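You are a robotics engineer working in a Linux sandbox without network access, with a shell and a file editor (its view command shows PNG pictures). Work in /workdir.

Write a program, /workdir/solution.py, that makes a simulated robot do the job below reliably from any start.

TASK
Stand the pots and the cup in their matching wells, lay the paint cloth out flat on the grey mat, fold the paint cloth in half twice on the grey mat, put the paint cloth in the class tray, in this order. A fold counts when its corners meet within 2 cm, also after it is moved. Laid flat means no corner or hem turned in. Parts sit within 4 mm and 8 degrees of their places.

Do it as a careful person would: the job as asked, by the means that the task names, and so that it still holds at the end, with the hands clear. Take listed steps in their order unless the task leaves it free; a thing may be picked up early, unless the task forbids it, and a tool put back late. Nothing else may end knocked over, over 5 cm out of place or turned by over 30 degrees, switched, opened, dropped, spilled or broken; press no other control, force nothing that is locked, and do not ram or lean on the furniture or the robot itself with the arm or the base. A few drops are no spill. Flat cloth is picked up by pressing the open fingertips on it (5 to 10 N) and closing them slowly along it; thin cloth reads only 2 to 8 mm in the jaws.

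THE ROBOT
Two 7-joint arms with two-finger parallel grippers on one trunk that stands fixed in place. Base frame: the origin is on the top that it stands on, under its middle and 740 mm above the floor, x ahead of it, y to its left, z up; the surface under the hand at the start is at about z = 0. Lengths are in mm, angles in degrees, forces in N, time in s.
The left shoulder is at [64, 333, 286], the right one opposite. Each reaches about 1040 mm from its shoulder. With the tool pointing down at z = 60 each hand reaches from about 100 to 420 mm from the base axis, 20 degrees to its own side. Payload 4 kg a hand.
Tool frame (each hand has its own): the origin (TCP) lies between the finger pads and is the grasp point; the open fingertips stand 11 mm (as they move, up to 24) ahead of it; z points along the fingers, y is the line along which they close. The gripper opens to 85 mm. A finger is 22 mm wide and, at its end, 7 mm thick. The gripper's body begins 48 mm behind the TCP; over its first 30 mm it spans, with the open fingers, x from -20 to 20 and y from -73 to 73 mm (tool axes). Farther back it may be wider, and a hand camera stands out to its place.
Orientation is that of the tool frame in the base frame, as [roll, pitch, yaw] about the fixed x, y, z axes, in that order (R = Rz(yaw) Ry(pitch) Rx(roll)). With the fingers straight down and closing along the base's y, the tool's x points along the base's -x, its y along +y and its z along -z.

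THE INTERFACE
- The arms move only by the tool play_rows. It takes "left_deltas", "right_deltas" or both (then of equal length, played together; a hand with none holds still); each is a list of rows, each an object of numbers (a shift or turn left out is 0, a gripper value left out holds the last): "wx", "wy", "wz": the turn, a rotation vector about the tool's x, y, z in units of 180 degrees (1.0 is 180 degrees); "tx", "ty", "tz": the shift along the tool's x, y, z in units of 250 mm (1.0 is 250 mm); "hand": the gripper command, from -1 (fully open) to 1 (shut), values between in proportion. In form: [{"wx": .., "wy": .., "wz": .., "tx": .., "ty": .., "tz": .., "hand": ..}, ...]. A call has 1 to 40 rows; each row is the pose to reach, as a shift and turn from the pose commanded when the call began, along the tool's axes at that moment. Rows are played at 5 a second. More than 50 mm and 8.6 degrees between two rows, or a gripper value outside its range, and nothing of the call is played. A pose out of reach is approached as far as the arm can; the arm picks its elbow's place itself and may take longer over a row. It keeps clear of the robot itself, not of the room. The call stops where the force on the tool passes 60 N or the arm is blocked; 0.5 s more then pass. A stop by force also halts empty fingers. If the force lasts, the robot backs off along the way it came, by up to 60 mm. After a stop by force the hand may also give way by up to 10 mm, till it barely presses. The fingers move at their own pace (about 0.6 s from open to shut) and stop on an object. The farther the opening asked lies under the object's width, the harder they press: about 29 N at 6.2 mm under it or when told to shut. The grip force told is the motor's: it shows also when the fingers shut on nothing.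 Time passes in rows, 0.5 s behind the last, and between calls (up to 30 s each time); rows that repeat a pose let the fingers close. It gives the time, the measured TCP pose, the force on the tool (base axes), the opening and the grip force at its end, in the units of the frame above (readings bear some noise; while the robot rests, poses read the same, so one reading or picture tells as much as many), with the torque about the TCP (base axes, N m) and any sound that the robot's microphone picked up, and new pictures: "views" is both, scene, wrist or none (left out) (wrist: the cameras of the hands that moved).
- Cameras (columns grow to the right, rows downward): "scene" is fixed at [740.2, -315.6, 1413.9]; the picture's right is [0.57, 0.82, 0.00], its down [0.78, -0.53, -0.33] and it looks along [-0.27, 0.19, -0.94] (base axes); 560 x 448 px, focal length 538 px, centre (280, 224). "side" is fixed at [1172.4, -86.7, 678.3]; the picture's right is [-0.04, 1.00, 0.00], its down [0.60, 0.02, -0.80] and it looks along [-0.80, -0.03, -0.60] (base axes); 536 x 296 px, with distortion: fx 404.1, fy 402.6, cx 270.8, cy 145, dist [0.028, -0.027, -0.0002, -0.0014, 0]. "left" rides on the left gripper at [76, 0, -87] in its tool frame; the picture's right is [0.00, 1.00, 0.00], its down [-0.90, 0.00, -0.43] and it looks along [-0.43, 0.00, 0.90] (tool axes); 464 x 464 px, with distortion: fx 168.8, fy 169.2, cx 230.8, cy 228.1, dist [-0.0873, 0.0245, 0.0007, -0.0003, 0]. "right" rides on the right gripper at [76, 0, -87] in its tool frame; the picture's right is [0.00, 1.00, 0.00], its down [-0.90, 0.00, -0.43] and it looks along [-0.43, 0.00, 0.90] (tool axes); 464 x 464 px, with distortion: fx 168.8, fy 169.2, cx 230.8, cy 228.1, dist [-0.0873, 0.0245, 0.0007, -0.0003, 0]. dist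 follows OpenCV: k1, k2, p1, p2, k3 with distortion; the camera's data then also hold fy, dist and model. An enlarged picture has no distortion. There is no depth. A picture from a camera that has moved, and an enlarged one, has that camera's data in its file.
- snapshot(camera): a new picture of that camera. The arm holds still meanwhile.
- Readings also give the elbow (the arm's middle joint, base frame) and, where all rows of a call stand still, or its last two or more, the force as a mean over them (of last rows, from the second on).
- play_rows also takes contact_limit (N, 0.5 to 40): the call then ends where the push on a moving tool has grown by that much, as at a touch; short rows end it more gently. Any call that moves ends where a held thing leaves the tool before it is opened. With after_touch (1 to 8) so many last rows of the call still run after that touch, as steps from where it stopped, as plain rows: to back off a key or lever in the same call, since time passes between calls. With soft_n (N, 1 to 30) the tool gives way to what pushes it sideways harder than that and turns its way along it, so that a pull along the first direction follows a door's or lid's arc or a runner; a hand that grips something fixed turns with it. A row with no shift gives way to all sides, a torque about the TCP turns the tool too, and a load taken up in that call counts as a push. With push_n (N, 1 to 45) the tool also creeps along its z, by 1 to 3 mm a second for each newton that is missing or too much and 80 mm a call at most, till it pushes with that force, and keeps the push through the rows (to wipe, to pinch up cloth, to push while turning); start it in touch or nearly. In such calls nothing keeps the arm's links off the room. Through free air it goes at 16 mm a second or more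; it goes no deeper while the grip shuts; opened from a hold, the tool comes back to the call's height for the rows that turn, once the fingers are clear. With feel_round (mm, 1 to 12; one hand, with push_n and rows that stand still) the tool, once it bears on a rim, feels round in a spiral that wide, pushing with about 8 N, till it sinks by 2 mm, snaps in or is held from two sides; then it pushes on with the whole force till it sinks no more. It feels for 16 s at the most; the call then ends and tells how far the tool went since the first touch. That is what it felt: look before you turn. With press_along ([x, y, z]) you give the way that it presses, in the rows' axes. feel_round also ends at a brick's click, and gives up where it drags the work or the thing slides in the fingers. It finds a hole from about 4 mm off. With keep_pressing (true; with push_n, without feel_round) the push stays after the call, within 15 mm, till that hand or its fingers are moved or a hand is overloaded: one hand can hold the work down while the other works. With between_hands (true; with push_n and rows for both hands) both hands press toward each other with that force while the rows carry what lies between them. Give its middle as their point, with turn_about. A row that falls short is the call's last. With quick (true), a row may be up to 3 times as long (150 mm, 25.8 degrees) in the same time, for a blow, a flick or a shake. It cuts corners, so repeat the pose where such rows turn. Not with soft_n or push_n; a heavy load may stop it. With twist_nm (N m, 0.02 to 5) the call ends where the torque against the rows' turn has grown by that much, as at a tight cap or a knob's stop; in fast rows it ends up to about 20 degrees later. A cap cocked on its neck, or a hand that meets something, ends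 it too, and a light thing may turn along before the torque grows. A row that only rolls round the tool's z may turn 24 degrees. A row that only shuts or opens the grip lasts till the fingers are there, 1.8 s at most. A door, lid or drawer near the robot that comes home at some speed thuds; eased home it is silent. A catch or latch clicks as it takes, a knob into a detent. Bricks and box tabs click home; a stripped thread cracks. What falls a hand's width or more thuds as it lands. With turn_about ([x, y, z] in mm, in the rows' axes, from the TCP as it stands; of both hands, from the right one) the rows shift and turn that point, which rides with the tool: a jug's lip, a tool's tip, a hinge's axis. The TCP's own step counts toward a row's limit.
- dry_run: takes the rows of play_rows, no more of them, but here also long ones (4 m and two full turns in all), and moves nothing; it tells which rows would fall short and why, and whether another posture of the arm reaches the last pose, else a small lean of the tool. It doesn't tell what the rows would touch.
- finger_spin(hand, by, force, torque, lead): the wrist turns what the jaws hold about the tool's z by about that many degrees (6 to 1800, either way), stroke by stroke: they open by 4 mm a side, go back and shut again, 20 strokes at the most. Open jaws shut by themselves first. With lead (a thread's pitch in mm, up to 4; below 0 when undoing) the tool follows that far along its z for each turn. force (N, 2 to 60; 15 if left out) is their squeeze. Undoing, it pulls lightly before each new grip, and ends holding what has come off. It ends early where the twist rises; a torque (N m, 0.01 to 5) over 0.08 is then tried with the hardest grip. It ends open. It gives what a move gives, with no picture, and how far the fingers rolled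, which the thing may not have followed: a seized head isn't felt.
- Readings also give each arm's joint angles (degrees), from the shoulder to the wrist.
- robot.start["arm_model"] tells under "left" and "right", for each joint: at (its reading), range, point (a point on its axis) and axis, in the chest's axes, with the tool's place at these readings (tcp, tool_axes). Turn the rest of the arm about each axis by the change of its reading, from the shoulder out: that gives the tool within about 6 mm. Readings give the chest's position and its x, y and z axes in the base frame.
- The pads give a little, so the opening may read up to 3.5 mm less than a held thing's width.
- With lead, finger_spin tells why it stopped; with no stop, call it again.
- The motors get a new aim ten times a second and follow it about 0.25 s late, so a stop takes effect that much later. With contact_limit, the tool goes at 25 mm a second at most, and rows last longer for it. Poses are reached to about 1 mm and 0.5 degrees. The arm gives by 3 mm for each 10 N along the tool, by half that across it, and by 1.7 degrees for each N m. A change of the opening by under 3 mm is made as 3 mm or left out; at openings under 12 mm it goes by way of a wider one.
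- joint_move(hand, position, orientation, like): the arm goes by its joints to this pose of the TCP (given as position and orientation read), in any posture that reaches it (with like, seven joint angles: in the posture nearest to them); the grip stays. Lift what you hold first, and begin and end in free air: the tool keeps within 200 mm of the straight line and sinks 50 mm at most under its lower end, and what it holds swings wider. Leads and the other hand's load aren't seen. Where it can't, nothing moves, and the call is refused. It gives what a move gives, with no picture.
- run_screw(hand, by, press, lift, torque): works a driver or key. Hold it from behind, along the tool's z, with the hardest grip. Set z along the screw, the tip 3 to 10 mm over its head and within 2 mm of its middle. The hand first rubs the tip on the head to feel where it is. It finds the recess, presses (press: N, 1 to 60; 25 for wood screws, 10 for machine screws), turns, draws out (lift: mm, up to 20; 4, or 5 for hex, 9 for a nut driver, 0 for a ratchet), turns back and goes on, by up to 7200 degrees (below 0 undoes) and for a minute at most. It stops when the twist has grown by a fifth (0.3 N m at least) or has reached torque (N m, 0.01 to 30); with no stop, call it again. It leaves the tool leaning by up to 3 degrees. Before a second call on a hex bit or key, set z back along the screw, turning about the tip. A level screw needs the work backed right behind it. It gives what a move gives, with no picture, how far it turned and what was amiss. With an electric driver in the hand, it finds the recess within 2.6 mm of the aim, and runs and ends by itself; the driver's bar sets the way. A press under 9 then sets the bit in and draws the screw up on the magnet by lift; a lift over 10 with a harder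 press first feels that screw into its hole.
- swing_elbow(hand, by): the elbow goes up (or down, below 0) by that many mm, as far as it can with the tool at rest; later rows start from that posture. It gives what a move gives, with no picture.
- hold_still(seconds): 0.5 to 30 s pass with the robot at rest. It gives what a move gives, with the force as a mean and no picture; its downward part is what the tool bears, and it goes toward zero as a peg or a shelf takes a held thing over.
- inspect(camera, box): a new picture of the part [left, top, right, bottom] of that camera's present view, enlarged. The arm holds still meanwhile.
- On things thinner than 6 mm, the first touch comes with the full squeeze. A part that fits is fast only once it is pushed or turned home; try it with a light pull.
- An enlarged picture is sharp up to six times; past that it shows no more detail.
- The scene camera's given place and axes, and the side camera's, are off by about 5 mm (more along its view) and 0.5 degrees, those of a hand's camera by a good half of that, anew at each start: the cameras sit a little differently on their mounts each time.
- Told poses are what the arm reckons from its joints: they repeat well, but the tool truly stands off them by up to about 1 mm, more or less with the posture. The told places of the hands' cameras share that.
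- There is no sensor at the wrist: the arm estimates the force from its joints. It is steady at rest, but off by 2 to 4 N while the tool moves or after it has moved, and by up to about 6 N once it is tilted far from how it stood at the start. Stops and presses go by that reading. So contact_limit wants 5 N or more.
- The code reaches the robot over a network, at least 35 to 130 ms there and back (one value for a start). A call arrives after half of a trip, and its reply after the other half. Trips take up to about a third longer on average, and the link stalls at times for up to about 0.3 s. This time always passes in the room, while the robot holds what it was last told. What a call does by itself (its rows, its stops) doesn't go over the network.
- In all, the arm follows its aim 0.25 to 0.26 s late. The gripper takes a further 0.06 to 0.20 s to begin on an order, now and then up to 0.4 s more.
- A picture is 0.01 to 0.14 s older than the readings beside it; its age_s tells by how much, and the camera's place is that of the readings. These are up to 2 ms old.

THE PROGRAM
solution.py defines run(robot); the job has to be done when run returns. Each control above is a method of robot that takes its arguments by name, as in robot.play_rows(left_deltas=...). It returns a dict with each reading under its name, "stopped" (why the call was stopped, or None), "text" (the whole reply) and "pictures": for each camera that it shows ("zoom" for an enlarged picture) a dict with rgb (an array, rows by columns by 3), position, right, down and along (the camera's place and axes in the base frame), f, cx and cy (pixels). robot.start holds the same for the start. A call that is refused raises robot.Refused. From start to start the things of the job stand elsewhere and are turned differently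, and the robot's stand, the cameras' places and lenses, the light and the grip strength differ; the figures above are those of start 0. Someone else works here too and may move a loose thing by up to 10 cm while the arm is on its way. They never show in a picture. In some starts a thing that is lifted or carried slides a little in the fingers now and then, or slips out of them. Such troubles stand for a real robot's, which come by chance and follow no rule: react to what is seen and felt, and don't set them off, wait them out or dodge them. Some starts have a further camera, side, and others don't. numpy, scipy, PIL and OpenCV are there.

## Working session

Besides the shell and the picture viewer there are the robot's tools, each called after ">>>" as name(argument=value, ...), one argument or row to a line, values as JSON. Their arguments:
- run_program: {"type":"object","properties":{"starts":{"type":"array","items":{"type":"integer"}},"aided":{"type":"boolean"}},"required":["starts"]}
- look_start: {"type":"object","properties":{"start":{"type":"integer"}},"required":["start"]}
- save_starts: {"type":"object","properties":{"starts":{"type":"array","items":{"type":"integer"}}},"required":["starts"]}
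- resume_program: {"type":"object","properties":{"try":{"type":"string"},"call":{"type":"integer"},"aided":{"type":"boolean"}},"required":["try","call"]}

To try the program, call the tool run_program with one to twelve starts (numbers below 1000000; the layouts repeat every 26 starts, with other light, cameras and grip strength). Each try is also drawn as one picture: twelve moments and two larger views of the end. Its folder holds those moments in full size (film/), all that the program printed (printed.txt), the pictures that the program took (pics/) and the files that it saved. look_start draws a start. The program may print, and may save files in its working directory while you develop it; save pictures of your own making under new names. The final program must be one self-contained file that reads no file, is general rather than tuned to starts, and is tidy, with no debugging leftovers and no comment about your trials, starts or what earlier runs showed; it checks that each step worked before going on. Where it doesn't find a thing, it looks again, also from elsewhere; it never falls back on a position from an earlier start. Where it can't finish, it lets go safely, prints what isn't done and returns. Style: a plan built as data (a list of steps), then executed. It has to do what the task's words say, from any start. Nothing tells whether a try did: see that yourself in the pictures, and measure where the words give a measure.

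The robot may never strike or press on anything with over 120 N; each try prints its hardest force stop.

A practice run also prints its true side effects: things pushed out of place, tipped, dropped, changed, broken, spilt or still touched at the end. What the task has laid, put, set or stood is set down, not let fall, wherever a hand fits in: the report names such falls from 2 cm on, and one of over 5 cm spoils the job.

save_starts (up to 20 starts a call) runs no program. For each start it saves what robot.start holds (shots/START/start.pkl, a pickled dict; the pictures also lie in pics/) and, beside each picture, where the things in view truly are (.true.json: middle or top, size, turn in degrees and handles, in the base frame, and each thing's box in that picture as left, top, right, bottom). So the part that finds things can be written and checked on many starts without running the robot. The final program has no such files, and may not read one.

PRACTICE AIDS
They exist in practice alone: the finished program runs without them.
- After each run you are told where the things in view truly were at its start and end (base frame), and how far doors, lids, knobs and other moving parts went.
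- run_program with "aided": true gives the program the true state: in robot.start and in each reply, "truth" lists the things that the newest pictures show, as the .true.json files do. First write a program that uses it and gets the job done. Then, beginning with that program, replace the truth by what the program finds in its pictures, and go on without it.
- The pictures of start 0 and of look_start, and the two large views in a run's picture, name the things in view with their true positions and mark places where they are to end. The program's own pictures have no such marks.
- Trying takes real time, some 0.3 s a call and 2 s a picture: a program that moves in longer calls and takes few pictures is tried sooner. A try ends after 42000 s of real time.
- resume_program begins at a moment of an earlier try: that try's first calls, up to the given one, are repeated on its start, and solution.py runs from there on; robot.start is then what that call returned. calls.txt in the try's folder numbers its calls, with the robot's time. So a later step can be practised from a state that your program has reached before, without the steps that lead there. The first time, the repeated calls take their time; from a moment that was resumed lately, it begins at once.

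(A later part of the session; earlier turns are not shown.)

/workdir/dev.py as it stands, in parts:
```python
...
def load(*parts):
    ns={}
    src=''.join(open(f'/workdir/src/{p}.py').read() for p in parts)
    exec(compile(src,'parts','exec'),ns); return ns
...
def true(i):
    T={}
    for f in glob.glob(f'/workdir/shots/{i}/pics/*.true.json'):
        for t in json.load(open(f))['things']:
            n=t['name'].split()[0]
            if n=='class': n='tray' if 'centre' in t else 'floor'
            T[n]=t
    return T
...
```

```bash
cd /workdir && cat src/g_work.py
```

```text
HEM_INSET, RIDGE_INSET, PLEAT = 15.0, 44.0, 22.0
OVERHANG, MAT_MARGIN = 10.0, 28.0
OUTWARD = {"left": np.array([0.0, 1.0]), "right": np.array([0.0, -1.0])}
AHEAD = np.array([1.0, 0.0])
KITE_HANG, WIDEST_SPAN = 425.0, 440.0
ONE_LAYER = 3.4
SCOOP_DEPTH = 41.0
SLACK = (16.0, 11.0)

Span = collections.namedtuple("Span", "bias length limit")
SPANS = {"long": Span(0.0, LONG - 2 * HEM_INSET, LONG - 5), "short": Span(90.0, SHORT - 2 * HEM_INSET, SHORT - 5),
         "long or diagonal": Span(10.0, 360.0, WIDEST_SPAN), "short or more": Span(90.0, 250.0, WIDEST_SPAN)}
Fold = collections.namedtuple("Fold", "width length insets force gap doubled")
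FIRST_FOLD = Fold(LONG, SHORT, (14, 14), 8.0, 50.0, False)
SECOND_FOLD = Fold(SHORT, LONG / 2, (14, 18), 12.0, 82.0, True)


def corner_pinch(corner, span=SPANS["long"]):
    """A pinch at a corner that makes a pleat along one of its hems and keeps off its very tip."""
    if not corner.side:
        return Pinch(corner.place(RIDGE_INSET + 4, 0), corner.course)
    if span.bias < 45:
        return Pinch(corner.place(HEM_INSET, RIDGE_INSET), corner.course + 90)
    return Pinch(corner.place(RIDGE_INSET, HEM_INSET), corner.course)


class ClothWork:
    """Lays the cloth flat, folds it twice and puts it in the tray.

    The table's far edge serves as a smoother: a corner that hangs over it and is drawn back can't turn in."""

    def __init__(self, rig, pots):
        self.rig, self.pots, self.hands = rig, pots, ClothHands(rig)
        self.mat = None
        self.place = None
        self.laid = None
        self.depth = SHORT
        self.missed = []
        self.grips = {}
        self.repairs = 0
        self.sighted = None
        self.quad = None

    def note_tray(self):
        self.hands.tray, self.hands.posts = self.pots.tray, np.vstack([ROBOT_POSTS, self.pots.posts(None)[2:]])

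    def find_mat(self):
        self.place = self.pots.cloth[:, :2].mean(axis=0)
        self.note_tray()
        rough = find_mat(self.rig.view("scene"))
        centre = rough.centre if rough else np.array([400.0, 100.0])
        for hand, shift in (("right", (140, -40)), ("right", (200, -150)), ("left", (140, 40))):
            self.hands.hover(hand, centre + shift, 400)
            self.mat = find_mat(self.rig.view(hand))
            log("MAT", self.mat)  #D
            if self.mat and self.mat.edge:
                return
        raise Trouble("the grey mat and the table's edge weren't found")

    @property
    def middle(self):
        """The y on the mat at which both hands work best."""
        return float(np.clip(0, self.mat.centre[1] - 45, self.mat.centre[1] + 45))

    def on_mat(self, quad):
        return bool((np.abs(quad - self.mat.centre) < MAT_SIZE / 2).all())

    def on_table(self, xy):
        """Whether both fingers of a pinch at this place find the table under them."""
        return xy[0] < self.mat.edge - 35 and xy[1] > self.pots.tray.centre[1] - 90

    def sight(self, hand, place, radius, height=1.0):
        sight = ClothSight(self.hands.look(hand, place, radius), place, radius + 40, height)
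        report(self, sight, hand)  #D
        return sight

    def find_cloth(self, radius=290.0, height=1.0):
        """A sight of the whole cloth: where it was left, or else anywhere on the table."""
        for place in np.array([self.place, self.mat.centre, (280, -330), (480, -330), (300, 330), (230, 0)], float):
            sight = self.sight("right" if place[1] < 300 else "left", place, radius, height)
            if sight.centre is not None and (sight.cut_off or norm(sight.centre - place) > 0.4 * radius):
                sight = self.sight("right" if sight.centre[1] < 300 else "left", sight.centre, radius, height)
            if sight.centre is not None:
                self.place = sight.centre
                return sight
        raise Trouble("the cloth wasn't found")

    def doubt(self, corner):
        """What speaks against pinching at a corner."""
        return 200 * (1 - corner.sure) + 70 * sum(norm(corner.xy - xy) < 30 for xy in self.missed[1:])

    def take(self, plan, corners):
        """Pinches as planned and notes how each corner sits in its hand, and how good a hold that is."""
        for hand, corner in corners.items():
            self.grips[hand] = corner._replace(course=corner.course - plan.poses[hand].yaw)
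            self.missed.append(corner.xy)
        self.hands.pinch(plan)
        self.missed, self.laid = [], None
        for hand in self.hands.held:
            flaw = 0.3 * (self.rig.gap(hand) > ONE_LAYER) if hand in corners else 0.15
            self.grips[hand] = self.grips[hand]._replace(score=self.grips[hand].score - flaw)

    def in_hand(self, hand):
        """The corner that a hand holds, as it is turned now."""
        grip = self.grips[hand]
        return grip._replace(xy=self.hands.tip(hand)[:2], course=grip.course + self.rig.pose(hand).yaw)

    @property
    def keeper(self):
        """The hand with the better hold."""
        return max(self.hands.held, key=lambda hand: self.grips[hand].score)

    def trail_moves(self, hand, corner, pinches, start, cost=0.0):
        """Moves that let the cloth hang by one corner beyond the table's edge and trail it onto the mat."""
        side = OUTWARD[hand][1]
        lane = self.middle + 50 if hand == "right" else max(-50, self.mat.centre[1] - 170)
        twists = (0,) if pinches else (0, 50, -50, 100, -100, 160, -160)
        for veer, pull, lap, twist in itertools.product((20, 10, 0), (0, 110, 220, 330), (-360, 0, 360), twists):
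            way = along(180 - side * veer)
            brink = np.array([self.mat.edge + 80, lane])
            end = brink + way * (375 + (brink[0] - self.mat.far + 10) / -way[0])
            turn = wrap(heading(-way) - corner.side * 30 - corner.course) + lap + twist
            middle = np.array([self.mat.centre[0], brink[1]])
            high = KITE_HANG + 65
            trail = [at(middle, high), at(brink, high), at(brink, 150), at((brink + end) / 2, 150), at(end, 150)]
            over = start[:2] + pull * unit(middle - start[:2])
            path = [(at(start, start[2] + 40), 0), (at(start[:2] + (over - start[:2]) / 3, max(start[2] + 40, 220)), 0),
                    (at(over, high), turn / 3)] + [(point, turn) for point in trail]
            if abs(turn) < 270:
                effort = 0.4 * (20 - veer) + 0.03 * pull + 0.08 * abs(turn) + 0.5 * abs(twist)
                yield Move(cost + effort, pinches, {hand: path}, (corner, way))

    def trail(self, plan):
        self.hands.carry(plan, 0, 1, speed=100)
        self.hands.carry(plan, 1, 5, rest=2)
        self.hands.carry(plan, 5, speed=160)
        (hand,) = plan.ways
        self.place = self.hands.tip(hand)[:2] - 240 * plan.move.note[1]
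        self.laid = "trailed"

    def take_corner(self, sight):
        """Trails the cloth by an open corner, or else by what sticks out most, so that a far corner comes to lie open."""
        moves = []
        for corner, span, hand in itertools.product(sight.corners[:3] + sight.tips()[:5], ("long", "short"), HANDS):
            pinch = corner_pinch(corner, SPANS[span])
            if (corner.side or span == "long") and self.on_table(pinch.xy):
                cost = self.doubt(corner) + 40 * (span == "short")
                moves += self.trail_moves(hand, corner, {hand: pinch}, at(pinch.xy, 0), cost)
        plan = self.hands.plan(moves)
        self.take(plan, {hand: plan.move.note[0] for hand in plan.poses})
        self.trail(plan)

    def trail_again(self):
        """Lets the cloth hang from the better hold alone and trails it onto the mat."""
        keeper = self.keeper
        if other(keeper) in self.hands.held:
            self.hands.release([other(keeper)])
        self.hands.go(self.hands.approach({}))
        self.trail(self.hands.plan(self.trail_moves(keeper, self.in_hand(keeper), {}, self.hands.tip(keeper))))

    def drape(self, span, end, low=12.0):
        """Each hand's points that sweep cloth, held taut over this span, over the mat as far as x = end."""
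        hang = 345.0 if span < 300 else 226.0 if span < 390 else 200.0
        sweep = [(1.25 * hang + 60, hang + 22), (1.05 * hang, hang - 3), (0.7 * hang, 0.88 * hang),
                 (0.35 * hang, 0.62 * hang), (0.13 * hang, 0.3 * hang), (0, low)]
        return {hand: [at((max(end - back, 260), self.middle) + OUTWARD[hand] * span / 2, z) for back, z in sweep]
                for hand in HANDS}

    def spread_moves(self, corners, kind, cost):
        """Moves that pinch these corners and hold the cloth up between both hands."""
        span = SPANS[kind]
        pinches = {hand: corner_pinch(corner, span) for hand, corner in corners.items()}
        if not all(self.on_table(pinch.xy) for pinch in pinches.values()):
            return
        grips = {hand: corners.get(hand) or self.in_hand(hand) for hand in HANDS}
        starts = {hand: at(pinches[hand].xy, 0) if hand in pinches else self.hands.tip(hand) for hand in HANDS}
        near = min(norm(starts["left"] - starts["right"]) - 10, span.length - 25)
        drape = self.drape(span.length, self.mat.edge + OVERHANG)
        twists = [(0,) if hand in pinches and grips[hand].side else (0, 35, -35, 70, -70) for hand in HANDS]
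        for laps, twist in itertools.product(itertools.product((0, -360, 360), repeat=2), itertools.product(*twists)):
            turns = {hand: wrap(heading(-OUTWARD[hand]) - grips[hand].side * span.bias - grips[hand].course) + lap + by
                     for hand, lap, by in zip(HANDS, laps, twist)}
            if max(map(abs, turns.values())) < 200:
                paths = {}
                for hand, start in starts.items():
                    high = at((400, self.middle) + OUTWARD[hand] * near / 2, 400 if span.bias > 45 else 340)
                    paths[hand] = [(at(start, max(start[2], 35)), 0), (at((start + high) / 2, high[2] - 80), turns[hand] / 2)]
                    paths[hand] += [(point, turns[hand]) for point in [high] + drape[hand]]
                effort = 0.2 * sum(map(abs, turns.values())) + 1.5 * sum(map(abs, twist))
                yield Move(cost + effort, pinches, paths, (corners, kind))

    def spread(self, moves):
        """Holds the cloth taut between both hands and lays it down; the hand with the better hold keeps it.

        A hem is laid over the table's edge. Anything else would slide off there, and is laid on the mat."""
        plan = self.hands.plan(moves)
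        corners, kind = plan.move.note
        self.take(plan, corners)
        self.hands.carry(plan, 0, 1, speed=100)
        self.hands.carry(plan, 1, 3, speed=170, rest=1)
        span = self.hands.stretch(SPANS[kind].limit) - 8
        log("SPAN", kind, round(span + 8), {h: round(self.grips[h].score, 2) for h in HANDS}); peek(self, "hang")  #D
        hem = all(self.grips[hand].side for hand in HANDS) and min(abs(span + 24 - side) for side in (LONG, SHORT)) < 13
        if not hem and span < 300:
            return self.trail_again()
        end = self.mat.edge + OVERHANG if hem else self.mat.far - 45
        paths = {hand: [(point, 0) for point in points] for hand, points in self.drape(span, end, 12 if hem else 35).items()}
        ways = follow({hand: self.rig.pose(hand) for hand in HANDS}, paths)
        if not ways:
            raise NoWay("the hands found no way to lay the cloth down")
        self.hands.go({hand: way[:1] for hand, way in ways.items()}, speed=140, rest=2)
        self.hands.go({hand: way[1:] for hand, way in ways.items()}, speed=130)
        peek(self, "edge")  #D
        self.depth = LONG if span < 300 else SHORT
        self.place = np.array([end - self.depth / 2 + 25, self.middle])
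        self.hands.release([other(self.keeper)], AHEAD, 60)
        self.laid = "over the edge" if hem else "on the mat"

    def take_hem(self, sight):
        """Spreads the cloth by a hem that lies open from end to end; tells whether there was one.

        A corner that is turned in is taken along to the table's edge, with either face down in turn."""
        moves = []
        for first, second, length in sight.hems():
            for left, right in ((first, second), (second, first)):
                flips = wrap(heading(sight.centre - left.xy) - heading(right.xy - left.xy)) > 0
                cost = 200 * (2 - left.score - right.score) + 20 * (length == SHORT) + 10 * flips
                if sight.frame:
                    cost += 300 * (min(left.tip, right.tip) > 0.85) + 150 * (flips != self.repairs % 2)
                kind = "long" if length == LONG else "short"
                moves += self.spread_moves({"left": left, "right": right}, kind, cost)
        self.repairs += bool(sight.frame)
        try:
            self.spread(moves)
        except NoWay:
            if self.hands.held:
                raise
            return False
        return True

    def take_next(self):
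        """While one hand keeps its hold, the other takes the far corner of a trail, or of doubled cloth the side
        corner that sticks out most: that one lies on top."""
        keeper, trailed = self.keeper, self.laid == "trailed"
        hand, held = other(keeper), self.hands.tip(keeper)[:2]
        sight = self.sight(hand, self.place, 190 if trailed else 250)
        if self.laid == "over the edge" and sight.share > 0.6:
            return self.draw_back(sight)
        if self.laid == "on the mat" and (sight.share > 0.78 or any(sight.hems())):
            return self.hands.release([keeper], AHEAD, 60)
        corners = [corner for corner in sight.corners + sight.tips()
                   if corner.xy[0] < self.mat.edge - 12 and norm(corner_pinch(corner).xy - held) > 150]
        merits = [4 * norm(held - corner.xy) if trailed else -1.5 * corner.xy[0] for corner in corners]
        moves = []
        for corner, merit in zip(corners, merits):
            short = not trailed and corner.side * wrap(heading(held - corner.xy) - corner.course) > 55
            cost = self.doubt(corner) + max(max(merits) - merit - 100 * trailed, 0)
            moves += self.spread_moves({hand: corner}, "short or more" if short else "long or diagonal", cost)
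        return self.spread(moves)

    def draw_back(self, sight):
        """Pins the cloth's near side, lets its held side hang over the table's edge, and draws it onto the mat."""
        keeper, places, ways = self.keeper, sight.places(28), {}
        near = self.mat.far - MAT_MARGIN - self.depth
        for hand in (other(keeper), keeper):
            pin = places[np.argmax(places @ (0.6 * OUTWARD[hand] - AHEAD))] + (6, 0) - 14 * OUTWARD[hand]
            if hand == keeper:
                self.hands.release([keeper], AHEAD, 60)
            ways[hand] = self.hands.pin(hand, pin, min(near + 34 - pin[0], -90) * AHEAD)
        peek(self, "over")  #D
        self.hands.draw(ways)
        self.place = np.array([near + self.depth / 2, sight.centre[1]])

    def free_idle_hands(self):
        """Lifts the hands that hold nothing off the table."""
        self.hands.held = {hand for hand in self.hands.held if self.rig.gap(hand) > 0.35}
        self.hands.pinning.clear()
        low = [hand for hand in HANDS if hand not in self.hands.held and self.hands.tip(hand)[2] < 60]
        if low:
            self.hands.release(low)

    def let_go(self):
        """Sets down on the mat whatever the hands still hold."""
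        self.free_idle_hands()
        tips = {hand: self.hands.tip(hand) for hand in self.hands.held}
        if tips:
            aside = self.hands.approach({})
            if aside:
                self.rig.move(aside)
            middle = np.mean(list(tips.values()), axis=0)
            self.place = np.array([self.mat.centre[0] + 20, self.middle])
            high = KITE_HANG if len(tips) == 1 else 260
            stages = [at(middle, max(middle[2], high)), at(self.place + (90, 0), high), at(self.place - (110, 0), 15)]
            ways = follow({hand: self.rig.pose(hand) for hand in tips},
                          {hand: [(stage + at(tip - middle, 0), 0) for stage in stages] for hand, tip in tips.items()})
            self.rig.move(ways or {hand: self.rig.pose(hand).but(z=60) for hand in tips}, speed=150)
            self.hands.release(list(tips))

    def withdraw(self):
        """Lets go of the cloth and takes both hands out of the way."""
        self.let_go()
        aside = self.hands.approach({})
        if aside:
            self.rig.move(aside)

    def is_flat(self):
        self.sighted = self.find_cloth()
        self.quad = np.array([corner.xy for corner in self.sighted.frame])
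        return self.sighted.lies_flat() and self.on_mat(self.quad)

    def lay_flat(self):
        """Works the cloth from hold to hold till it is seen to lie flat on the mat."""
        mishaps = 0
        for _ in range(V["rounds"]):
            try:
                if not self.hands.held:
                    if self.is_flat():
                        log("FLAT", self.rig.now["t"], self.rig.open)  #D
                        return
                    if not self.take_hem(self.sighted):
                        self.take_corner(self.sighted)
                    mishaps = 0
                elif self.laid:
                    self.take_next()
                    mishaps = 0
                else:
                    self.trail_again()
            except Mishap as mishap:
                log("MISHAP", mishap)  #D
                self.free_idle_hands()
                mishaps += 1
                if mishaps > 1 or isinstance(mishap, NoWay):
                    self.laid = None
                if mishaps > 2:
                    self.let_go()
                    mishaps = 0
        raise Trouble("the cloth wouldn't lie flat")

    def fold(self, fold):
        """Pinches the middle of the cloth's first and third side, lifts it so that it hangs doubled beyond the
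        table's edge, and draws it onto the mat."""
        ends = (self.quad[[0, 2]] + self.quad[[1, 3]]) / 2
        across = heading(self.quad[1] + self.quad[2] - self.quad[0] - self.quad[3])
        line = unit(ends[1] - ends[0])
        pinches = [Pinch(ends[0] + fold.insets[0] * line, across, fold.force, fold.gap),
                   Pinch(ends[1] - fold.insets[1] * line, across, fold.force, fold.gap, waits=fold.doubled)]
        middle, hang = ends.mean(axis=0), (fold.width - fold.gap) / 2 + 3
        brink, ridge = self.mat.edge + 40, self.mat.far - MAT_MARGIN - hang
        points = [np.array([x, self.middle, z]) for x, z in ((middle[0], hang + 35), (brink, hang + 35), (brink, 35),
                                                             (ridge + 45, 25), (ridge, 4))]
        moves = []
        for order in (HANDS, HANDS[::-1]):
            turn = wrap(heading(OUTWARD[order[1]]) - heading(line))
            paths = {}
            for hand, pinch in zip(order, pinches):
                offset = pinch.xy - middle
                turned = [at(norm(offset) * along(heading(offset) + share * turn), 0) for share in (0.25, 0.5, 0.75, 1)]
                paths[hand] = [(at(pinch.xy, 30), 0), (at(pinch.xy, hang + 35), 0)]
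                paths[hand] += [(at(middle, hang + 35) + by, turn * (k + 1) / 4) for k, by in enumerate(turned[:3])]
                paths[hand] += [(point + turned[3], turn) for point in points]
            if abs(turn) < 120:
                moves.append(Move(0.2 * abs(turn), dict(zip(order, pinches)), paths))
        plan = self.hands.plan(moves)
        self.hands.pinch(plan)
        self.hands.carry(plan, 0, 1, speed=80)
        self.hands.carry(plan, 1, 7, speed=130, rest=1)
        peek(self, "foldhang")  #D
        self.hands.carry(plan, 7, speed=100)
        peek(self, "foldlaid")  #D
        self.place = np.array([self.mat.far - MAT_MARGIN - fold.width / 4, self.middle])

    def shows_fold(self, fold, height):
        """Looks at the folded cloth and notes its outline, beginning with the side that faces the robot.
        Tells whether that is so near to the half of what was folded that the layers' corners must meet."""
        sight = self.find_cloth(0.55 * fold.length + 50, height)
        quad = sight.outline()
        self.quad = min((np.roll(quad, k, axis=0) for k in range(4)), key=lambda quad: quad[:2, 0].sum())
        excess = sides_of(self.quad) - [fold.length, fold.width / 2] * 2
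        filled = sight.share * LONG * SHORT / cv2.contourArea(self.quad.astype(np.float32))
        log("FOLDED excess", excess.round(1), round(sight.share, 3), round(filled, 3), "TRUE", mismatch(self.rig))  #D
        return bool((excess < SLACK * 2).all()) and excess.min() > -12 and abs(filled - 1) < 0.05

    def fold_once(self):
        self.fold(FIRST_FOLD)
        self.hands.release(HANDS, -AHEAD)

    def is_folded_once(self):
        return self.shows_fold(FIRST_FOLD, 2) and self.on_mat(self.quad)

    def fold_twice(self):
        self.fold(SECOND_FOLD)
        self.hands.release(HANDS, wide=44)

    def is_folded_twice(self):
        return self.shows_fold(SECOND_FOLD, 4) and self.on_mat(self.quad)

    def put_in_tray(self):
        """Scoops up the last fold with both hands and draws the cloth over the tray's far wall into the tray."""
        self.pots.check_tray()
        self.note_tray()
        tray, spine = self.pots.tray, self.quad[:2][np.argsort(-self.quad[:2, 1])]
        line = unit(spine[0] - spine[1])
        inward, half = along(heading(line) - 90), norm(spine[0] - spine[1]) / 2 - 18
        hang, turn = SHORT / 2 - SCOOP_DEPTH, wrap(tray.yaw - heading(inward))
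        stages = [(137, hang + 55), (137, hang + 7), (102, hang + 5), (122 - hang, 30), (97 - hang, 13)]
        pinches, paths = {}, {}
        for hand in HANDS:
            v = OUTWARD[hand][1] * half
            xy = spine.mean(axis=0) + v * line + SCOOP_DEPTH * inward
            pinches[hand] = Pinch(xy - 21 * inward, heading(inward), force=10.0, gap=50.0, scoops=True)
            lift = ((0, 30), (0.6 * hang, 0.8 * hang), (hang, hang + 55))
            paths[hand] = [(at(xy + ahead * inward, z), 0) for ahead, z in lift]
            paths[hand] += [(at(tray.place((u, v)), z), turn) for u, z in stages]
        plan = self.hands.plan([Move(0, pinches, paths)])
        self.hands.pinch(plan)
        self.hands.carry(plan, 0, 1, speed=80)
        self.hands.carry(plan, 1, 4, speed=130, rest=2)
        peek(self, "trayhang")  #D
        self.hands.carry(plan, 4, speed=80)
        self.hands.release(HANDS, -0.5 * along(tray.yaw), 36)
        self.place = tray.place(Tray.BAY)

    def is_in_tray(self):
        return self.shows_fold(SECOND_FOLD, Tray.FLOOR + 4) and self.pots.tray.holds(self.quad, 6)
```

```bash
cd /workdir && cat src/f_sight.py src/h_plan.py src/x_dev.py src/e17.py src/e16.py; cat build.sh
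```

```text
LONG, SHORT = 391.0, 272.0
STRIPES = (26.0, 41.5)


def spots(firsts, seconds):
    return np.array(list(itertools.product(firsts, seconds)), float)


def sides_of(quad):
    return np.linalg.norm(np.roll(quad, -1, axis=0) - quad, axis=1)


class Corner(collections.namedtuple("Corner", "xy course side score tip")):
    """A corner of the cloth. Its long hem runs along course; its short hem goes off to the left (side 1) or right."""

    def place(self, on_long, on_short):
        return self.xy + on_long * along(self.course) + on_short * along(self.course + 90 * self.side)

    @property
    def sure(self):
        return self.score - 0.3 * (1 - self.tip)


class ClothSight:
    """What one picture shows of the cloth, on a level raster."""

    STRIPE_RUN = np.arange(4, 80, 8)
    LOOKS_OF_CORNER = (("plain", spots((4, 11, 18), STRIPE_RUN[2:])),
                       ("red", spots(STRIPES, STRIPE_RUN)),
                       ("plain", spots((33.7, 50), STRIPE_RUN)),
                       ("bare", spots((-4, -9), np.arange(-4, 80, 8))),
                       ("bare", spots(np.arange(-4, 54, 8), (-4, -9))))
    TIP = np.array([(6.0, 6.0), (5.0, 10.0), (10.0, 5.0)])

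    def __init__(self, view, centre, radius=330.0, height=1.0):
        self.grid = grid = Grid.around(centre, radius, 1.5)
        points = grid.points(height)
        self.seen = view.sample(view.clear, points) > 0.99
        r, g, b = np.log(view.sample(cv2.GaussianBlur(view.rgb, (0, 0), 0.5), points) + 6.0).transpose(2, 0, 1)
        tones = np.stack([r - g, b - g, g])
        inked = self.seen & (np.abs(tones[1] + 0.16) < 0.16)
        lines = ndimage.white_tophat(tones[0], 9) > 0.1
        from_bold, from_print = (ndimage.distance_transform_edt(~(inked & printed)) * grid.step
                                 for printed in (tones[0] > 0.52, (tones[0] > 0.52) | lines))
        beside = self.seen & (from_bold > 3) & (from_bold < 9) & (np.abs(tones[0]) < 0.14) & (tones[1] < -0.02)
        beige = np.median(tones[:, beside], axis=1) if beside.sum() > 60 else (0.02, -0.12, np.percentile(g, 97))
        red, blue, light = tones - np.reshape(beige, (3, 1, 1))
        hue = np.maximum.reduce([blue / 0.18, (blue + 0.057 * red) / -0.24, red / -0.15, red / 0.16 * (from_print > 5)])
        dark = ramp(light + 1.08 * np.maximum(red, 0) * (from_print <= 5), 0.0, -0.45)
        bare = ramp(0.65 * hue + 0.35 * dark, 0.3, 0.7)
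        self.picture = view.sample(view.rgb, points)  #D
        self.maps = {"cloth": (1 - bare) * self.seen, "bare": bare * self.seen}
        self.maps["red"] = self.maps["cloth"] * ramp(red, 0.15, 0.5)
        self.maps["plain"] = self.maps["cloth"] - self.maps["red"]

    def values(self, kind, xy):
        cells = np.moveaxis(self.grid.cell(xy), -1, 0)
        return ndimage.map_coordinates(self.maps[kind], cells, order=1)

    def patch(self):
        """The raster cells of the one patch of cloth that bears the most print."""
        solid = ndimage.binary_opening(self.maps["cloth"] > 0.5, iterations=3)
        solid = ndimage.binary_closing(solid, iterations=2)
        labels, count = ndimage.label(solid)
        weights = ndimage.sum(self.maps["red"] * ndimage.binary_dilation(self.maps["plain"] > 0.8, iterations=3) + 0.02,
                              labels, np.arange(1, count + 1))
        if count == 0 or weights.max() < 80:
            return np.zeros_like(solid)
        return ndimage.binary_fill_holes(labels == 1 + np.argmax(weights))

    def places(self, inset=0):
        """The places on the patch that lie at least this far inside it."""
        return self.grid.place(np.argwhere(ndimage.distance_transform_edt(self.patch) * self.grid.step > inset))

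    @property
    def centre(self):
        return self.places().mean(axis=0) if self.patch.any() else None

    @property
    def share(self):
        """The patch's area as a share of the whole cloth's."""
        return self.patch.sum() * self.grid.step ** 2 / (LONG * SHORT)

    @property
    def cut_off(self):
        """Whether the patch reaches to where the picture ends."""
        return bool((self.patch & ~ndimage.binary_erosion(self.seen, iterations=6)).any())

    def likeness(self, xy, course, side):
        """How well each part of a corner's pattern matches, for arrays of places and courses."""
        turn = np.radians(course)[..., None, None]
        ahead = np.concatenate([np.cos(turn), np.sin(turn)], -1)
        aside = side * np.concatenate([-np.sin(turn), np.cos(turn)], -1)
        return np.array([self.values(kind, xy[..., None, :] + at[:, :1] * ahead + at[:, 1:] * aside).mean(axis=-1)
                         for kind, at in self.LOOKS_OF_CORNER + (("plain", self.TIP),)])

    def corner_near(self, xy, course, side):
        def misfit(trial):
            parts = self.likeness(trial[:2], trial[2], side)
            edges = self.values("cloth", [Corner(trial[:2], trial[2], side, 0, 0).place(*at) for at in hems])
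            return -parts[:5].sum() - 0.3 * parts[5] + 0.5 * np.abs(edges - 0.5).mean()

        hems = np.vstack([spots([0], range(24, 70, 9)), spots(range(24, 58, 6), [0])])
        first = np.array([*xy, course])
        best = optimize.minimize(misfit, first, method="Nelder-Mead", options={
            "initial_simplex": first + np.vstack([np.zeros(3), 3 * np.eye(3)]), "xatol": 0.2, "fatol": 0.003}).x
        parts = self.likeness(best[:2], best[2], side)
        return Corner(best[:2], wrap(best[2]), side, float(parts[:5].prod() ** 0.5), float(parts[5]))

    def corners(self):
        """The corners that lie open with nothing around them, the clearest first."""
        share = self.grid.ring_mean(self.patch.astype(np.float32), 30)
        outside = ndimage.distance_transform_edt(~self.patch) * self.grid.step
        places = self.grid.place(2 * np.argwhere(((share > 0.1) & (share < 0.36) & (outside < 16))[::2, ::2]))
        courses = np.arange(0.0, 360.0, 6.0)
        found = []
        for side in (1, -1):
            scores = self.likeness(places[:, None], courses[None], side)[:5].prod(axis=0)
            while scores.size and scores.max() > 0.15:
                place, course = np.unravel_index(np.argmax(scores), scores.shape)
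                found.append(self.corner_near(places[place], courses[course], side))
                scores[np.linalg.norm(places - places[place], axis=1) < 35] = 0
        found = [corner for corner in found if corner.sure > 0.55]
        found += [corner for corner in self.frame if all(norm(corner.xy - seen.xy) > 20 for seen in found)
                  and self.values("cloth", [corner.place(8, 45), corner.place(45, 8)]).min() > 0.5]
        return sorted(found, key=lambda corner: -corner.sure)

    def frame(self):
        """If the cloth lies flat but for its corners: where these belong, in turn and beginning with a long hem."""
        if self.share < 0.9:
            return []
        quad = self.outline()
        quad = np.roll(quad, np.argmax(sides_of(quad)) % 2, axis=0)
        if np.abs(sides_of(quad) - [LONG, SHORT] * 2).max() > 10:
            return []
        courses = [heading(quad[k ^ 1] - quad[k]) for k in range(4)]
        return [Corner(xy, course, np.sign(wrap(heading(quad.mean(axis=0) - xy) - course)), 0.9, 0.0)
                for xy, course in zip(quad, courses)]

    def tips(self):
        """The points at which the patch sticks out, as corners of no known side. Stripes speak for a true corner."""
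        places, tips = self.places(), []
        for turn in range(0, 360, 20) if len(places) else ():
            xy = places[np.argmax(places @ along(turn))]
            near = places[np.linalg.norm(places - xy, axis=1) < 70]
            pointed = 1 - len(near) * self.grid.step ** 2 / (math.pi * 70 ** 2 / 2)
            score = 0.6 * min(pointed, 0.5) + min(self.values("red", near).mean(), 0.15)
            tips.append(Corner(xy, heading(near.mean(axis=0) - xy), 0, score, 1.0))
        tips.sort(key=lambda tip: -tip.score)
        return [tip for k, tip in enumerate(tips) if all(norm(tip.xy - better.xy) > 40 for better in tips[:k])]

    def hems(self):
        """Pairs of open corners with a whole hem between them, and that hem's length."""
        for first, second in itertools.combinations(self.corners, 2):
            line = second.xy - first.xy
            for length, turn in ((LONG, 0), (SHORT, 90)):
                askew = max(abs(wrap(first.course + turn * first.side - heading(line))),
                            abs(wrap(second.course + turn * second.side - heading(-line))))
                if first.side != second.side and -45 < norm(line) - length < 12 and askew < 25:
                    yield first, second, length

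    def lies_flat(self):
        """Whether the whole cloth shows, with no corner or hem turned in."""
        whole = [corner for corner in self.corners if corner.score > 0.6 and corner.tip > 0.85]
        if not self.frame or not all(any(norm(place.xy - c.xy) < 8 for c in whole) for place in self.frame):
            return False
        quad = np.array([corner.place(8, 8) for corner in self.frame])
        cover = [self.values("cloth", np.linspace(a, b, 60)) for a, b in zip(quad, np.roll(quad, -1, axis=0))]
        return ndimage.uniform_filter1d(np.concatenate(cover), 6).min() > 0.5

    def outline(self):
        """The corners, in turn, of the four straight lines that fit the patch's rim."""
        rims, _ = cv2.findContours(self.patch.astype(np.uint8), cv2.RETR_EXTERNAL, cv2.CHAIN_APPROX_NONE)
        rim = self.grid.place(max(rims, key=len)[:, 0, ::-1]).astype(np.float32)
        quad = cv2.boxPoints(cv2.minAreaRect(rim)).astype(float)
        for reach in (25, 8):
            lines = []
            for a, b in zip(quad, np.roll(quad, -1, axis=0)):
                way = unit(b - a)
                on, off = (rim - a) @ way, (rim - a) @ (-way[1], way[0])
                near = rim[(np.abs(off) < reach) & (on > 12) & (on < norm(b - a) - 12)]
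                fit = cv2.fitLine(near, cv2.DIST_HUBER, 0, 0.01, 0.01).ravel() if len(near) > 20 else (*way, *a)
                lines.append(cross((fit[2], fit[3], 1), (fit[2] + fit[0], fit[3] + fit[1], 1)))
            meets = np.array([cross(lines[k - 1], lines[k]) for k in range(4)], float)
            quad = meets[:, :2] / meets[:, 2:]
        return quad + [unit(xy - quad.mean(axis=0)) for xy in quad]


Mat = collections.namedtuple("Mat", "centre far edge")
MAT_SIZE = np.array([500.0, 540.0])


def find_mat(view):
    """The grey mat's middle, the x of its far side and that of the table's edge beyond it (or None)."""
    grid = Grid((0, -500), (950, 700), 3.0)
    seen = view.sample(view.clear, grid.points())
    red, blue, light = (view.sample(tone, grid.points()) for tone in view.tones)
    grey = ramp(blue, -0.08, -0.02) * ramp(np.abs(red + 0.04), 0.16, 0.10) * ramp(np.abs(light + 0.1), 0.6, 0.4)
    wood = ramp(red, 0.10, 0.16) * ramp(blue, -0.15, -0.25)
    size = (MAT_SIZE / grid.step).round().astype(int)
    score = cv2.blur(((grey - wood) * seen).astype(np.float32), tuple(size[::-1]), borderType=cv2.BORDER_CONSTANT)
    centre, share = grid.peak(score)
    if share < 0.3:
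        return None
    far = centre[0] + MAT_SIZE[0] / 2
    beside = (np.abs(grid.y - centre[1]) < 220) & (seen > 0.99)
    profile = (blue * beside).sum(axis=1) / np.maximum(beside.sum(axis=1), 1)
    rise = np.convolve(profile, [0.25] * 4 + [0] + [-0.25] * 4, "same")
    rise *= (np.abs(grid.x[:, 0] - far - 95) < 80) & (ndimage.minimum_filter1d(beside.sum(axis=1), 11) > 40)
    return Mat(centre, far, grid.x[np.argmax(rise), 0] if rise.max() > 0.06 else None)


Step = collections.namedtuple("Step", "what do check builds_on_last", defaults=(None, False))
SETBACKS = 8


def make_plan(pots, cloth):
    """The job's steps. One with no check of its own goes on till it sees that it is done."""
    return [Step("find the tray and its wells", pots.find_wells),
            *[Step(f"stand the {vessel.name} in its well", functools.partial(pots.stand, vessel)) for vessel in VESSELS],
            Step("find the grey mat", cloth.find_mat),
            Step("lay the cloth flat on the mat", cloth.lay_flat),
            Step("fold the cloth once", cloth.fold_once, cloth.is_folded_once, True),
            Step("fold the cloth a second time", cloth.fold_twice, cloth.is_folded_twice, True),
            Step("put the cloth in the tray", cloth.put_in_tray, cloth.is_in_tray, True),
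            Step("see that the pots and the cup still stand in their wells", pots.restand)]


def worked(step, cloth):
    try:
        step.do()
        return step.check is None or step.check()
    except Mishap as mishap:
        log("MISHAP", mishap)  #D
        cloth.let_go()
        return False


def execute(plan, cloth):
    """Does the steps in turn. After a setback it goes back to the last step whose result still holds."""
    index = setbacks = 0
    try:
        while index < len(plan):
            if worked(plan[index], cloth):
                log("DONE", plan[index].what, cloth.rig.now["t"])  #D
                index += 1
                continue
            setbacks += 1
            log("SETBACK", plan[index].what, cloth.rig.now["t"])  #D
            if setbacks > SETBACKS:
                raise Trouble("too many setbacks")
            while plan[index].builds_on_last and not (plan[index - 1].check and plan[index - 1].check()):
                index -= 1
    except (Trouble, Mishap) as trouble:
        print(f"Stopped: {trouble}. Not done:", "; ".join(step.what for step in plan[index:]))
        log("TROUBLE", trouble)  #D


def run(robot):
    rig = Rig(robot)
    pots = PotWork(rig)
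    cloth = ClothWork(rig, pots)
    try:  #D
        execute(make_plan(pots, cloth), cloth)
    except Exception:  #D
        import traceback; log(traceback.format_exc())  #D
    cloth.withdraw()
    log("END", rig.now["t"], round(time.time() - T0))  #D
import time
T0 = time.time()
def log(*a):
    with open('log.txt', 'a') as f: print(*a, file=f)
def thing(r, name):
    return [t for t in (r.get('truth') or []) if t['name'].startswith(name)]
def true_xy(g, v):
    t = thing(g.now, v.paint + ' ')
    return t[0]['centre'] if t else ''
def trace(g, hands, tag=''):
    L = g.now; g.n = getattr(g, 'n', 0) + 1
    log(f"     .{tag} t={L['t']} R{time.time()-T0:.0f}", *[f"{h[0]}:{L[h+'_position']} F{[round(v) for v in L[h+'_ft_force']]} g{L[h+'_finger_gap']} q{[round(v) for v in L[h+'_joint angles']]}".replace(', ',',') for h in hands], ' '.join(L.get('pictures') or {}))
    for l in L['text'].split('\n'):
        if not l.startswith(('t:', 'left_', 'right_', 'chest', 'left joints', 'right joints')): log('       !', l[:220])
def truth(g, r=None, quiet=False):
    t = thing(r or g.now, 'paint cloth')
    if not t:
        t = thing(g.call('snapshot', camera='scene'), 'paint cloth')
    if t:
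        t = t[0]; g.open = t.get('lies_open')
        if not quiet: log('  TRUE cloth', {k: v for k, v in t.items() if k not in ('name', 'box', 'corners')})
        return np.array(t['own_corners']), np.array(t['centre'])
V = dict(rounds=20, cap=6000)
def short_truth(g, r=None):
    t = thing(r or g.now, 'paint cloth')
    if t: g.C = np.array(t[0]['own_corners']); g.open = t[0].get('lies_open')
    return (str(np.array(t[0]['own_corners']).round().astype(int).tolist()).replace(' ', ''), t[0].get('lies_open')) if t else None
def overtime():
    if time.time() - T0 > V.get('cap', 3000): raise Trouble('time')
def peek(W, tag):
    if V.get('peek', True):
        r = W.rig.call('snapshot', camera='scene'); log('PEEK', tag, r.get('t'), short_truth(W.rig, r))
    overtime()
def report(W, sight, hand):
    g = W.rig; g.k = getattr(g, 'k', 0) + 1; T = short_truth(g); C = g.C[:, :2] if T else np.zeros((4, 2))
    log('SIGHT', g.k, hand, g.now['t'], T, [(int(np.argmin(np.linalg.norm(C - k.xy, axis=1))), round(float(np.min(np.linalg.norm(C - k.xy, axis=1)))), k.side, round(k.score, 2), round(k.tip, 1)) for k in sight.corners])
    G = sight.grid; im = np.ascontiguousarray(sight.picture.astype(np.uint8)); px = lambda p: tuple(int(round(x)) for x in G.cell(p)[::-1])
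    for k in sight.corners:
        cv2.line(im, px(k.place(-5, -5)), px(k.place(55, -5)), (0, 255, 0), 1); cv2.line(im, px(k.place(-5, -5)), px(k.place(-5, 80)), (0, 255, 0), 1)
    for k, p in enumerate(C): cv2.circle(im, px(p), 4, [(0, 255, 0), (0, 255, 255), (0, 0, 255), (255, 0, 255)][k], 1)
    cv2.imwrite('sight%02d.png' % g.k, im[::-1, ::-1, ::-1])
    overtime()
def mismatch(g):
    if not hasattr(g, 'C'): return None
    C = g.C[:, :2]
    return round(norm(C[0] - C[1])), round(norm(C[2] - C[3])), round(max(norm(p - q) for p in C for q in C))
import os, re
def mism(g): return round(max(norm(p - q) for p in g.C[:, :2] for q in g.C[:, :2]))
def run(robot):
    global SECOND_FOLD
    g = Rig(robot); S = int(re.search(r'start(\d+)', os.getcwd())[1]); V.update(cap=1500)
    tray, mount, mat = {13: ([495.66, -313.28], [-0.88, 2.07, 3.25, -0.07, 0.74, 0.47], (411., 166.)), 2: ([496.24, -263.52], [-0.63, -1.03, 0.52, 0.1, -0.13, 0], (411., 223.)), 25: ([446.52, -361.58], [-0.96, -2.25, 5.06, 0.19, -0.23, -0.06], (360., 121.))}[S]
    try:
        g.mount['right'] = np.array(mount)
        P = PotWork.__new__(PotWork); P.rig = g; P.tray = Tray(tray, 0, []); W = ClothWork(g, P)
        W.mat = Mat(np.array(mat), mat[0] + 250, mat[0] + 290); W.place = np.array([W.mat.far - 28 - 98, W.middle])
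        def snap(tag):
            v = g.zoom('right', tip_of(g.pose('right'))[:2] + (5, 0), 55); cv2.imwrite('x_%s.png' % tag, v.rgb.astype(np.uint8)[:, :, ::-1]); log('SNAP', tag, short_truth(g))
        V['snap'] = snap
        W.folded(FIRST_FOLD, 2)
        W.fold_twice(); log('MISMATCH2', mism(g))
        if mism(g) < 30: W.put_in_tray(); log('MISMATCH3', mism(g), g.now['t'])
    except Exception as e:
        import traceback; log(traceback.format_exc())
import os, re
def corners_now(g):
    short_truth(g, g.call('snapshot', camera='scene')); return g.C.copy()
def run(robot):
    g = Rig(robot); H = ClothHands(g); hand = 'right'; V.update(cap=1800)
    d = lambda C: np.array([norm(C[1, :2] - C[2, :2]), norm(C[0, :2] - C[3, :2])])
    trials = [(62, 12, 0, 14), (50, 12, -50, 14), (74, 12, 45, 14), (62, 18, -25, 14), (50, 18, 25, 14), (62, 7, -60, 14), (74, 7, 10, 14), (62, 12, 55, 14),
              (50, 12, -5, 55), (62, 12, 45, 55), (74, 12, -50, 55), (62, 18, 20, 55), (62, 7, -25, 55), (50, 18, 60, 55)]
    try:
        for wide, force, dy, inset in trials:
            C = corners_now(g); d0 = d(C)
            mid = C[:, :2].mean(axis=0); xy = np.array([min(C[[1, 2], 0].mean(), C[[0, 3], 0].mean()) - inset, mid[1] + dy])
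            pose = pinch_pose(hand, Pinch(xy, 90, wide), 180, np.array([-12.0, 0]), ROBOT_POSTS)
            g.move({hand: [g.pose(hand).but(z=max(g.pose(hand).p[2], 50)), pose.shifted(25 * UP)]}, gap=wide)
            g.play({hand: [(pressed(pose, wide, k), wide) for k in (-10, -5, -1, 2, 3, 3, 3)]}, pressing=True); fa = g.now[hand + '_ft_force'][2]
            press = 3 + float(np.clip((force - fa) * 0.8, -3, 12))
            g.play({hand: [(pressed(pose, wide, press), wide)] * 3}, pressing=True); f0 = g.now[hand + '_ft_force'][2]
            gaps = list(np.linspace(wide, 13, round(wide / 7))) + [0, 0]
            g.play({hand: [(pressed(pose, x, press), x) for x in gaps]}, pressing=True)
            reading, f1, p1 = g.gap(hand), g.now[hand + '_ft_force'][2], tip_of(g.pose(hand))
            d1 = d(corners_now(g))
            g.play({hand: [(pressed(pose, x, press), x) for x in np.linspace(14, wide + 8, 7)] + [(pressed(pose, wide, 0), wide + 8), (pose.shifted(10 * UP), wide + 8), (pose.shifted(25 * UP), wide + 8)]})
            log('TRIAL', wide, force, dy, inset, 'lean', pose.lean.round(), 'press', round(press, 1), 'F', fa, f0, f1, 'tip off', (p1 - at(xy, 0)).round(1), 'gap', reading, 'before', d0.round(), 'drawn', (d0 - d1).round())
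            overtime()
    except Exception as e:
        import traceback; log(traceback.format_exc())
#!/bin/sh
cd /workdir/src && cat a_motion.py b_camera.py c_rigid.py d_pots.py $(ls f_*.py g_*.py 2>/dev/null) x_dev.py $1.py > ../solution.py && cd .. && python3 -c "import solution"
```

```bash
cd /workdir && ls runs | tail -50 | tr '\n' ' '; echo; sed -n '66,80p' runs/028_start13/calls.txt | cut -c1-200; grep -n "foldhang" -A14 runs/028_start13/log.txt | cut -c1-260 | head -40; python3 - <<'E'
import json,glob
f=sorted(glob.glob('shots/13/pics/*scene*.true.json'))[0]
for t in json.load(open(f)) if isinstance(json.load(open(f)),list) else json.load(open(f))['things']:
    print({k:v for k,v in t.items() if k in('name','centre','top','size','middle')})
E
```

```text
020_start23 020_start25 020_start3 020_start5 020_start8 020_start9 021_start13 022_start13 023_start13 024_start13 025_start13 026_start0 026_start10 026_start12 026_start13 026_start2 026_start22 026_start23 026_start25 026_start3 026_start5 026_start8 026_start9 027_start2 027_start22 027_start25 027_start5 028_start13 028_start2 028_start22 028_start25 028_start5 028_start8 029_start13 030_start13 031_start13 032_start13 033_start13 034_start1 034_start14 034_start15 034_start16 034_start17 034_start20 034_start22 034_start4 034_start5 034_start6 034_start7 034_start8 
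66 177.2 s play_rows
67 178.2 s play_rows
68 187.1 s play_rows
69 188.0 s play_rows
70 196.1 s play_rows
71 196.1 s snapshot
72 202.2 s play_rows
73 202.3 s snapshot
74 204.6 s play_rows
75 209.1 s play_rows
76 209.2 s inspect
77 209.8 s dry_run
78 214.9 s play_rows
79 215.8 s play_rows
80 224.7 s play_rows
96:PEEK foldhang None ('[[729,249,26],[733,253,26],[757,-18,29],[709,-10,34]]', 0.09)
97-     . t=202.2 R1712 r:[459.3,-3.6,28.5] F[1,0,2] g2.4 q[28,49,-18,91,20,44,35] l:[461.7,244.7,26.9] F[0,-1,3] g2.7 q[17,38,8,114,-10,28,-93] 
98-PEEK foldlaid None ('[[640,259,1],[644,256,2],[642,-21,8],[639,-16,1]]', 0.49)
99-     . t=204.6 R1729 l:[447.6,245.1,85.7] F[0,0,0] g44.8 q[20,30,10,115,-8,36,-94] r:[445.9,-3.6,88.8] F[-1,0,0] g45.1 q[27,42,-21,91,18,50,35] 
100-     . t=209.1 R1739 r:[480.0,69.0,281.6] F[-1,0,0] g85.3 q[38,40,-11,54,7,86,-4] l:[399.3,539.9,329.9] F[1,-1,1] g84.8 q[-33,12,-2,88,0,80,61] right left
101-SIGHT 7 right 209.1 ('[[649,253,1],[654,250,2],[641,-24,7],[638,-19,2]]', 0.52) [(1, 1, 1, 1.0, 1.0), (2, 6, -1, 0.99, 1.0)]
102-FOLDED excess [7.1 5.5 5.7 2.4] 0.523
103-MISMATCH1 6 6
104-  plan 4 110 17 None {'left': (177, [-12.0, 1.0]), 'right': (177, [-6.0, 0.0])}
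105-   dry: every row is in reach
106-     . t=214.9 R1756 r:[633.6,109.7,69.7] F[-1,-1,0] g50.5 q[40,68,2,33,3,74,-42] l:[460.7,119.5,71.2] F[1,0,1] g50.8 q[32,33,0,115,14,23,-41] 
107-     . t=215.8 R1761 l:[462.6,121.2,32.5] F[2,-1,2] g50.8 q[33,38,3,116,15,16,-42] r:[634.9,111.1,31.8] F[-2,0,2] g50.5 q[39,71,2,35,2,70,-42] 
108-     . t=224.7 R1882 l:[463.6,119.2,27.2] F[0,1,9] g3.5 q[34,39,3,116,14,15,-42] r:[634.5,113.1,27.8] F[0,1,4] g2.7 q[40,71,2,35,2,69,-42] 
109-PINCH 50.0 {'left': (3.5, 9), 'right': (2.7, 4)}
110-     . t=226.4 R1907 l:[463.4,119.6,53.1] F[1,0,4] g3.5 q[30,36,0,113,13,23,-40] r:[634.3,107.3,53.5] F[0,1,0] g2.7 q[32,63,-5,49,-3,58,-35] 
--
112:PEEK foldhang None ('[[690,141,1],[748,26,38],[742,33,30],[694,115,1]]', 0.13)
113-     . t=236.3 R2036 l:[521.9,208.3,32.6] F[3,0,10] g4.3 q[-10,47,-29,102,20,33,64] r:[519.4,31.4,28.2] F[2,1,2] g2.7 q[39,51,8,84,-23,42,-107] 
114-PEEK foldlaid None ('[[713,188,-6],[642,31,3],[642,30,1],[696,131,20]]', 0.31)
115-     . t=240.0 R2070 l:[519.7,208.5,88.2] F[0,1,-1] g43.5 q[-13,42,-33,100,16,42,65] r:[520.1,31.2,87.5] F[-2,0,1] g44.3 q[40,46,10,82,-21,50,-109] 
116-     . t=245.3 R2086 r:[508.7,70.4,216.9] F[-3,0,0] g84.8 q[35,45,-15,57,10,79,-6] l:[400.0,539.5,329.6] F[-2,-1,1] g85.3 q[-45,14,-17,88,4,80,57] right left
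117-SIGHT 8 right 245.3 ('[[720,186,-11],[656,36,3],[650,31,1],[705,131,20]]', 0.33) [(2, 130, -1, 1.0, 1.0), (1, 9, 1, 0.95, 1.0)]
118-     . t=247.3 R2092 r:[544.6,84.6,216.7] F[-3,-1,1] g84.8 q[36,51,-14,44,11,86,-5] right
119-SIGHT 9 right 247.3 ('[[720,186,-11],[656,36,3],[650,31,1],[705,131,20]]', 0.33) [(2, 132, -1, 1.0, 1.0), (1, 9, 1, 0.9, 1.0), (0, 6, 1, 0.64, 1.0)]
120-FOLDED excess [-2.2 64.3 44.  70.7] 0.339
121-MISMATCH2 170
122-     . t=251.7 R2104 r:[426.6,-364.4,117.0] F[0,3,0] g84.8 q[-27,27,-28,116,19,41,76] right
123-  tray check 5 [[0.4, -0.1], [0.2, -0.1]]
124-  plan 4 82 0 None {'left': (270, [-0.0, 12.0]), 'right': (270, [0.0, -12.0])}
125-   dry: every row is in reach
126-     . t=256.5 R2117 r:[520.7,30.6,71.1] F[1,0,0] g48.1 q[17,50,-28,82,16,45,45] l:[520.8,209.5,70.9] F[0,0,2] g48.1 q[4,39,-4,102,-15,39,-85] 
{'name': 'white class paint pot', 'centre': [305.0, -159.0, 22.0], 'size': [30.0, 30.0, 44.0]}
{'name': 'yellow class paint pot', 'centre': [204.0, -222.0, 22.0], 'size': [30.0, 30.0, 44.0]}
{'name': 'red class paint pot', 'centre': [371.0, -145.0, 22.0], 'size': [30.0, 30.0, 44.0]}
{'name': 'blue class paint pot', 'centre': [84.0, 64.0, 22.0], 'size': [30.0, 30.0, 44.0]}
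{'name': 'black class paint pot', 'centre': [90.0, -58.0, 22.0], 'size': [30.0, 30.0, 44.0]}
{'name': 'green rinsing cup', 'centre': [543.0, -123.0, 30.0], 'size': [45.0, 44.0, 60.0]}
{'name': 'paint cloth', 'centre': [273.0, -345.0, 19.0]}
{'name': 'grey mat', 'top': [410.0, 170.0, 0.0], 'size': [540.0, 500.0]}
{'name': 'class tray', 'top': [522.0, -312.0, 6.0], 'size': [234.0, 174.0]}
{'name': 'class tray', 'centre': [495.0, -312.0, 10.0], 'size': [246.0, 240.0, 20.0]}
```

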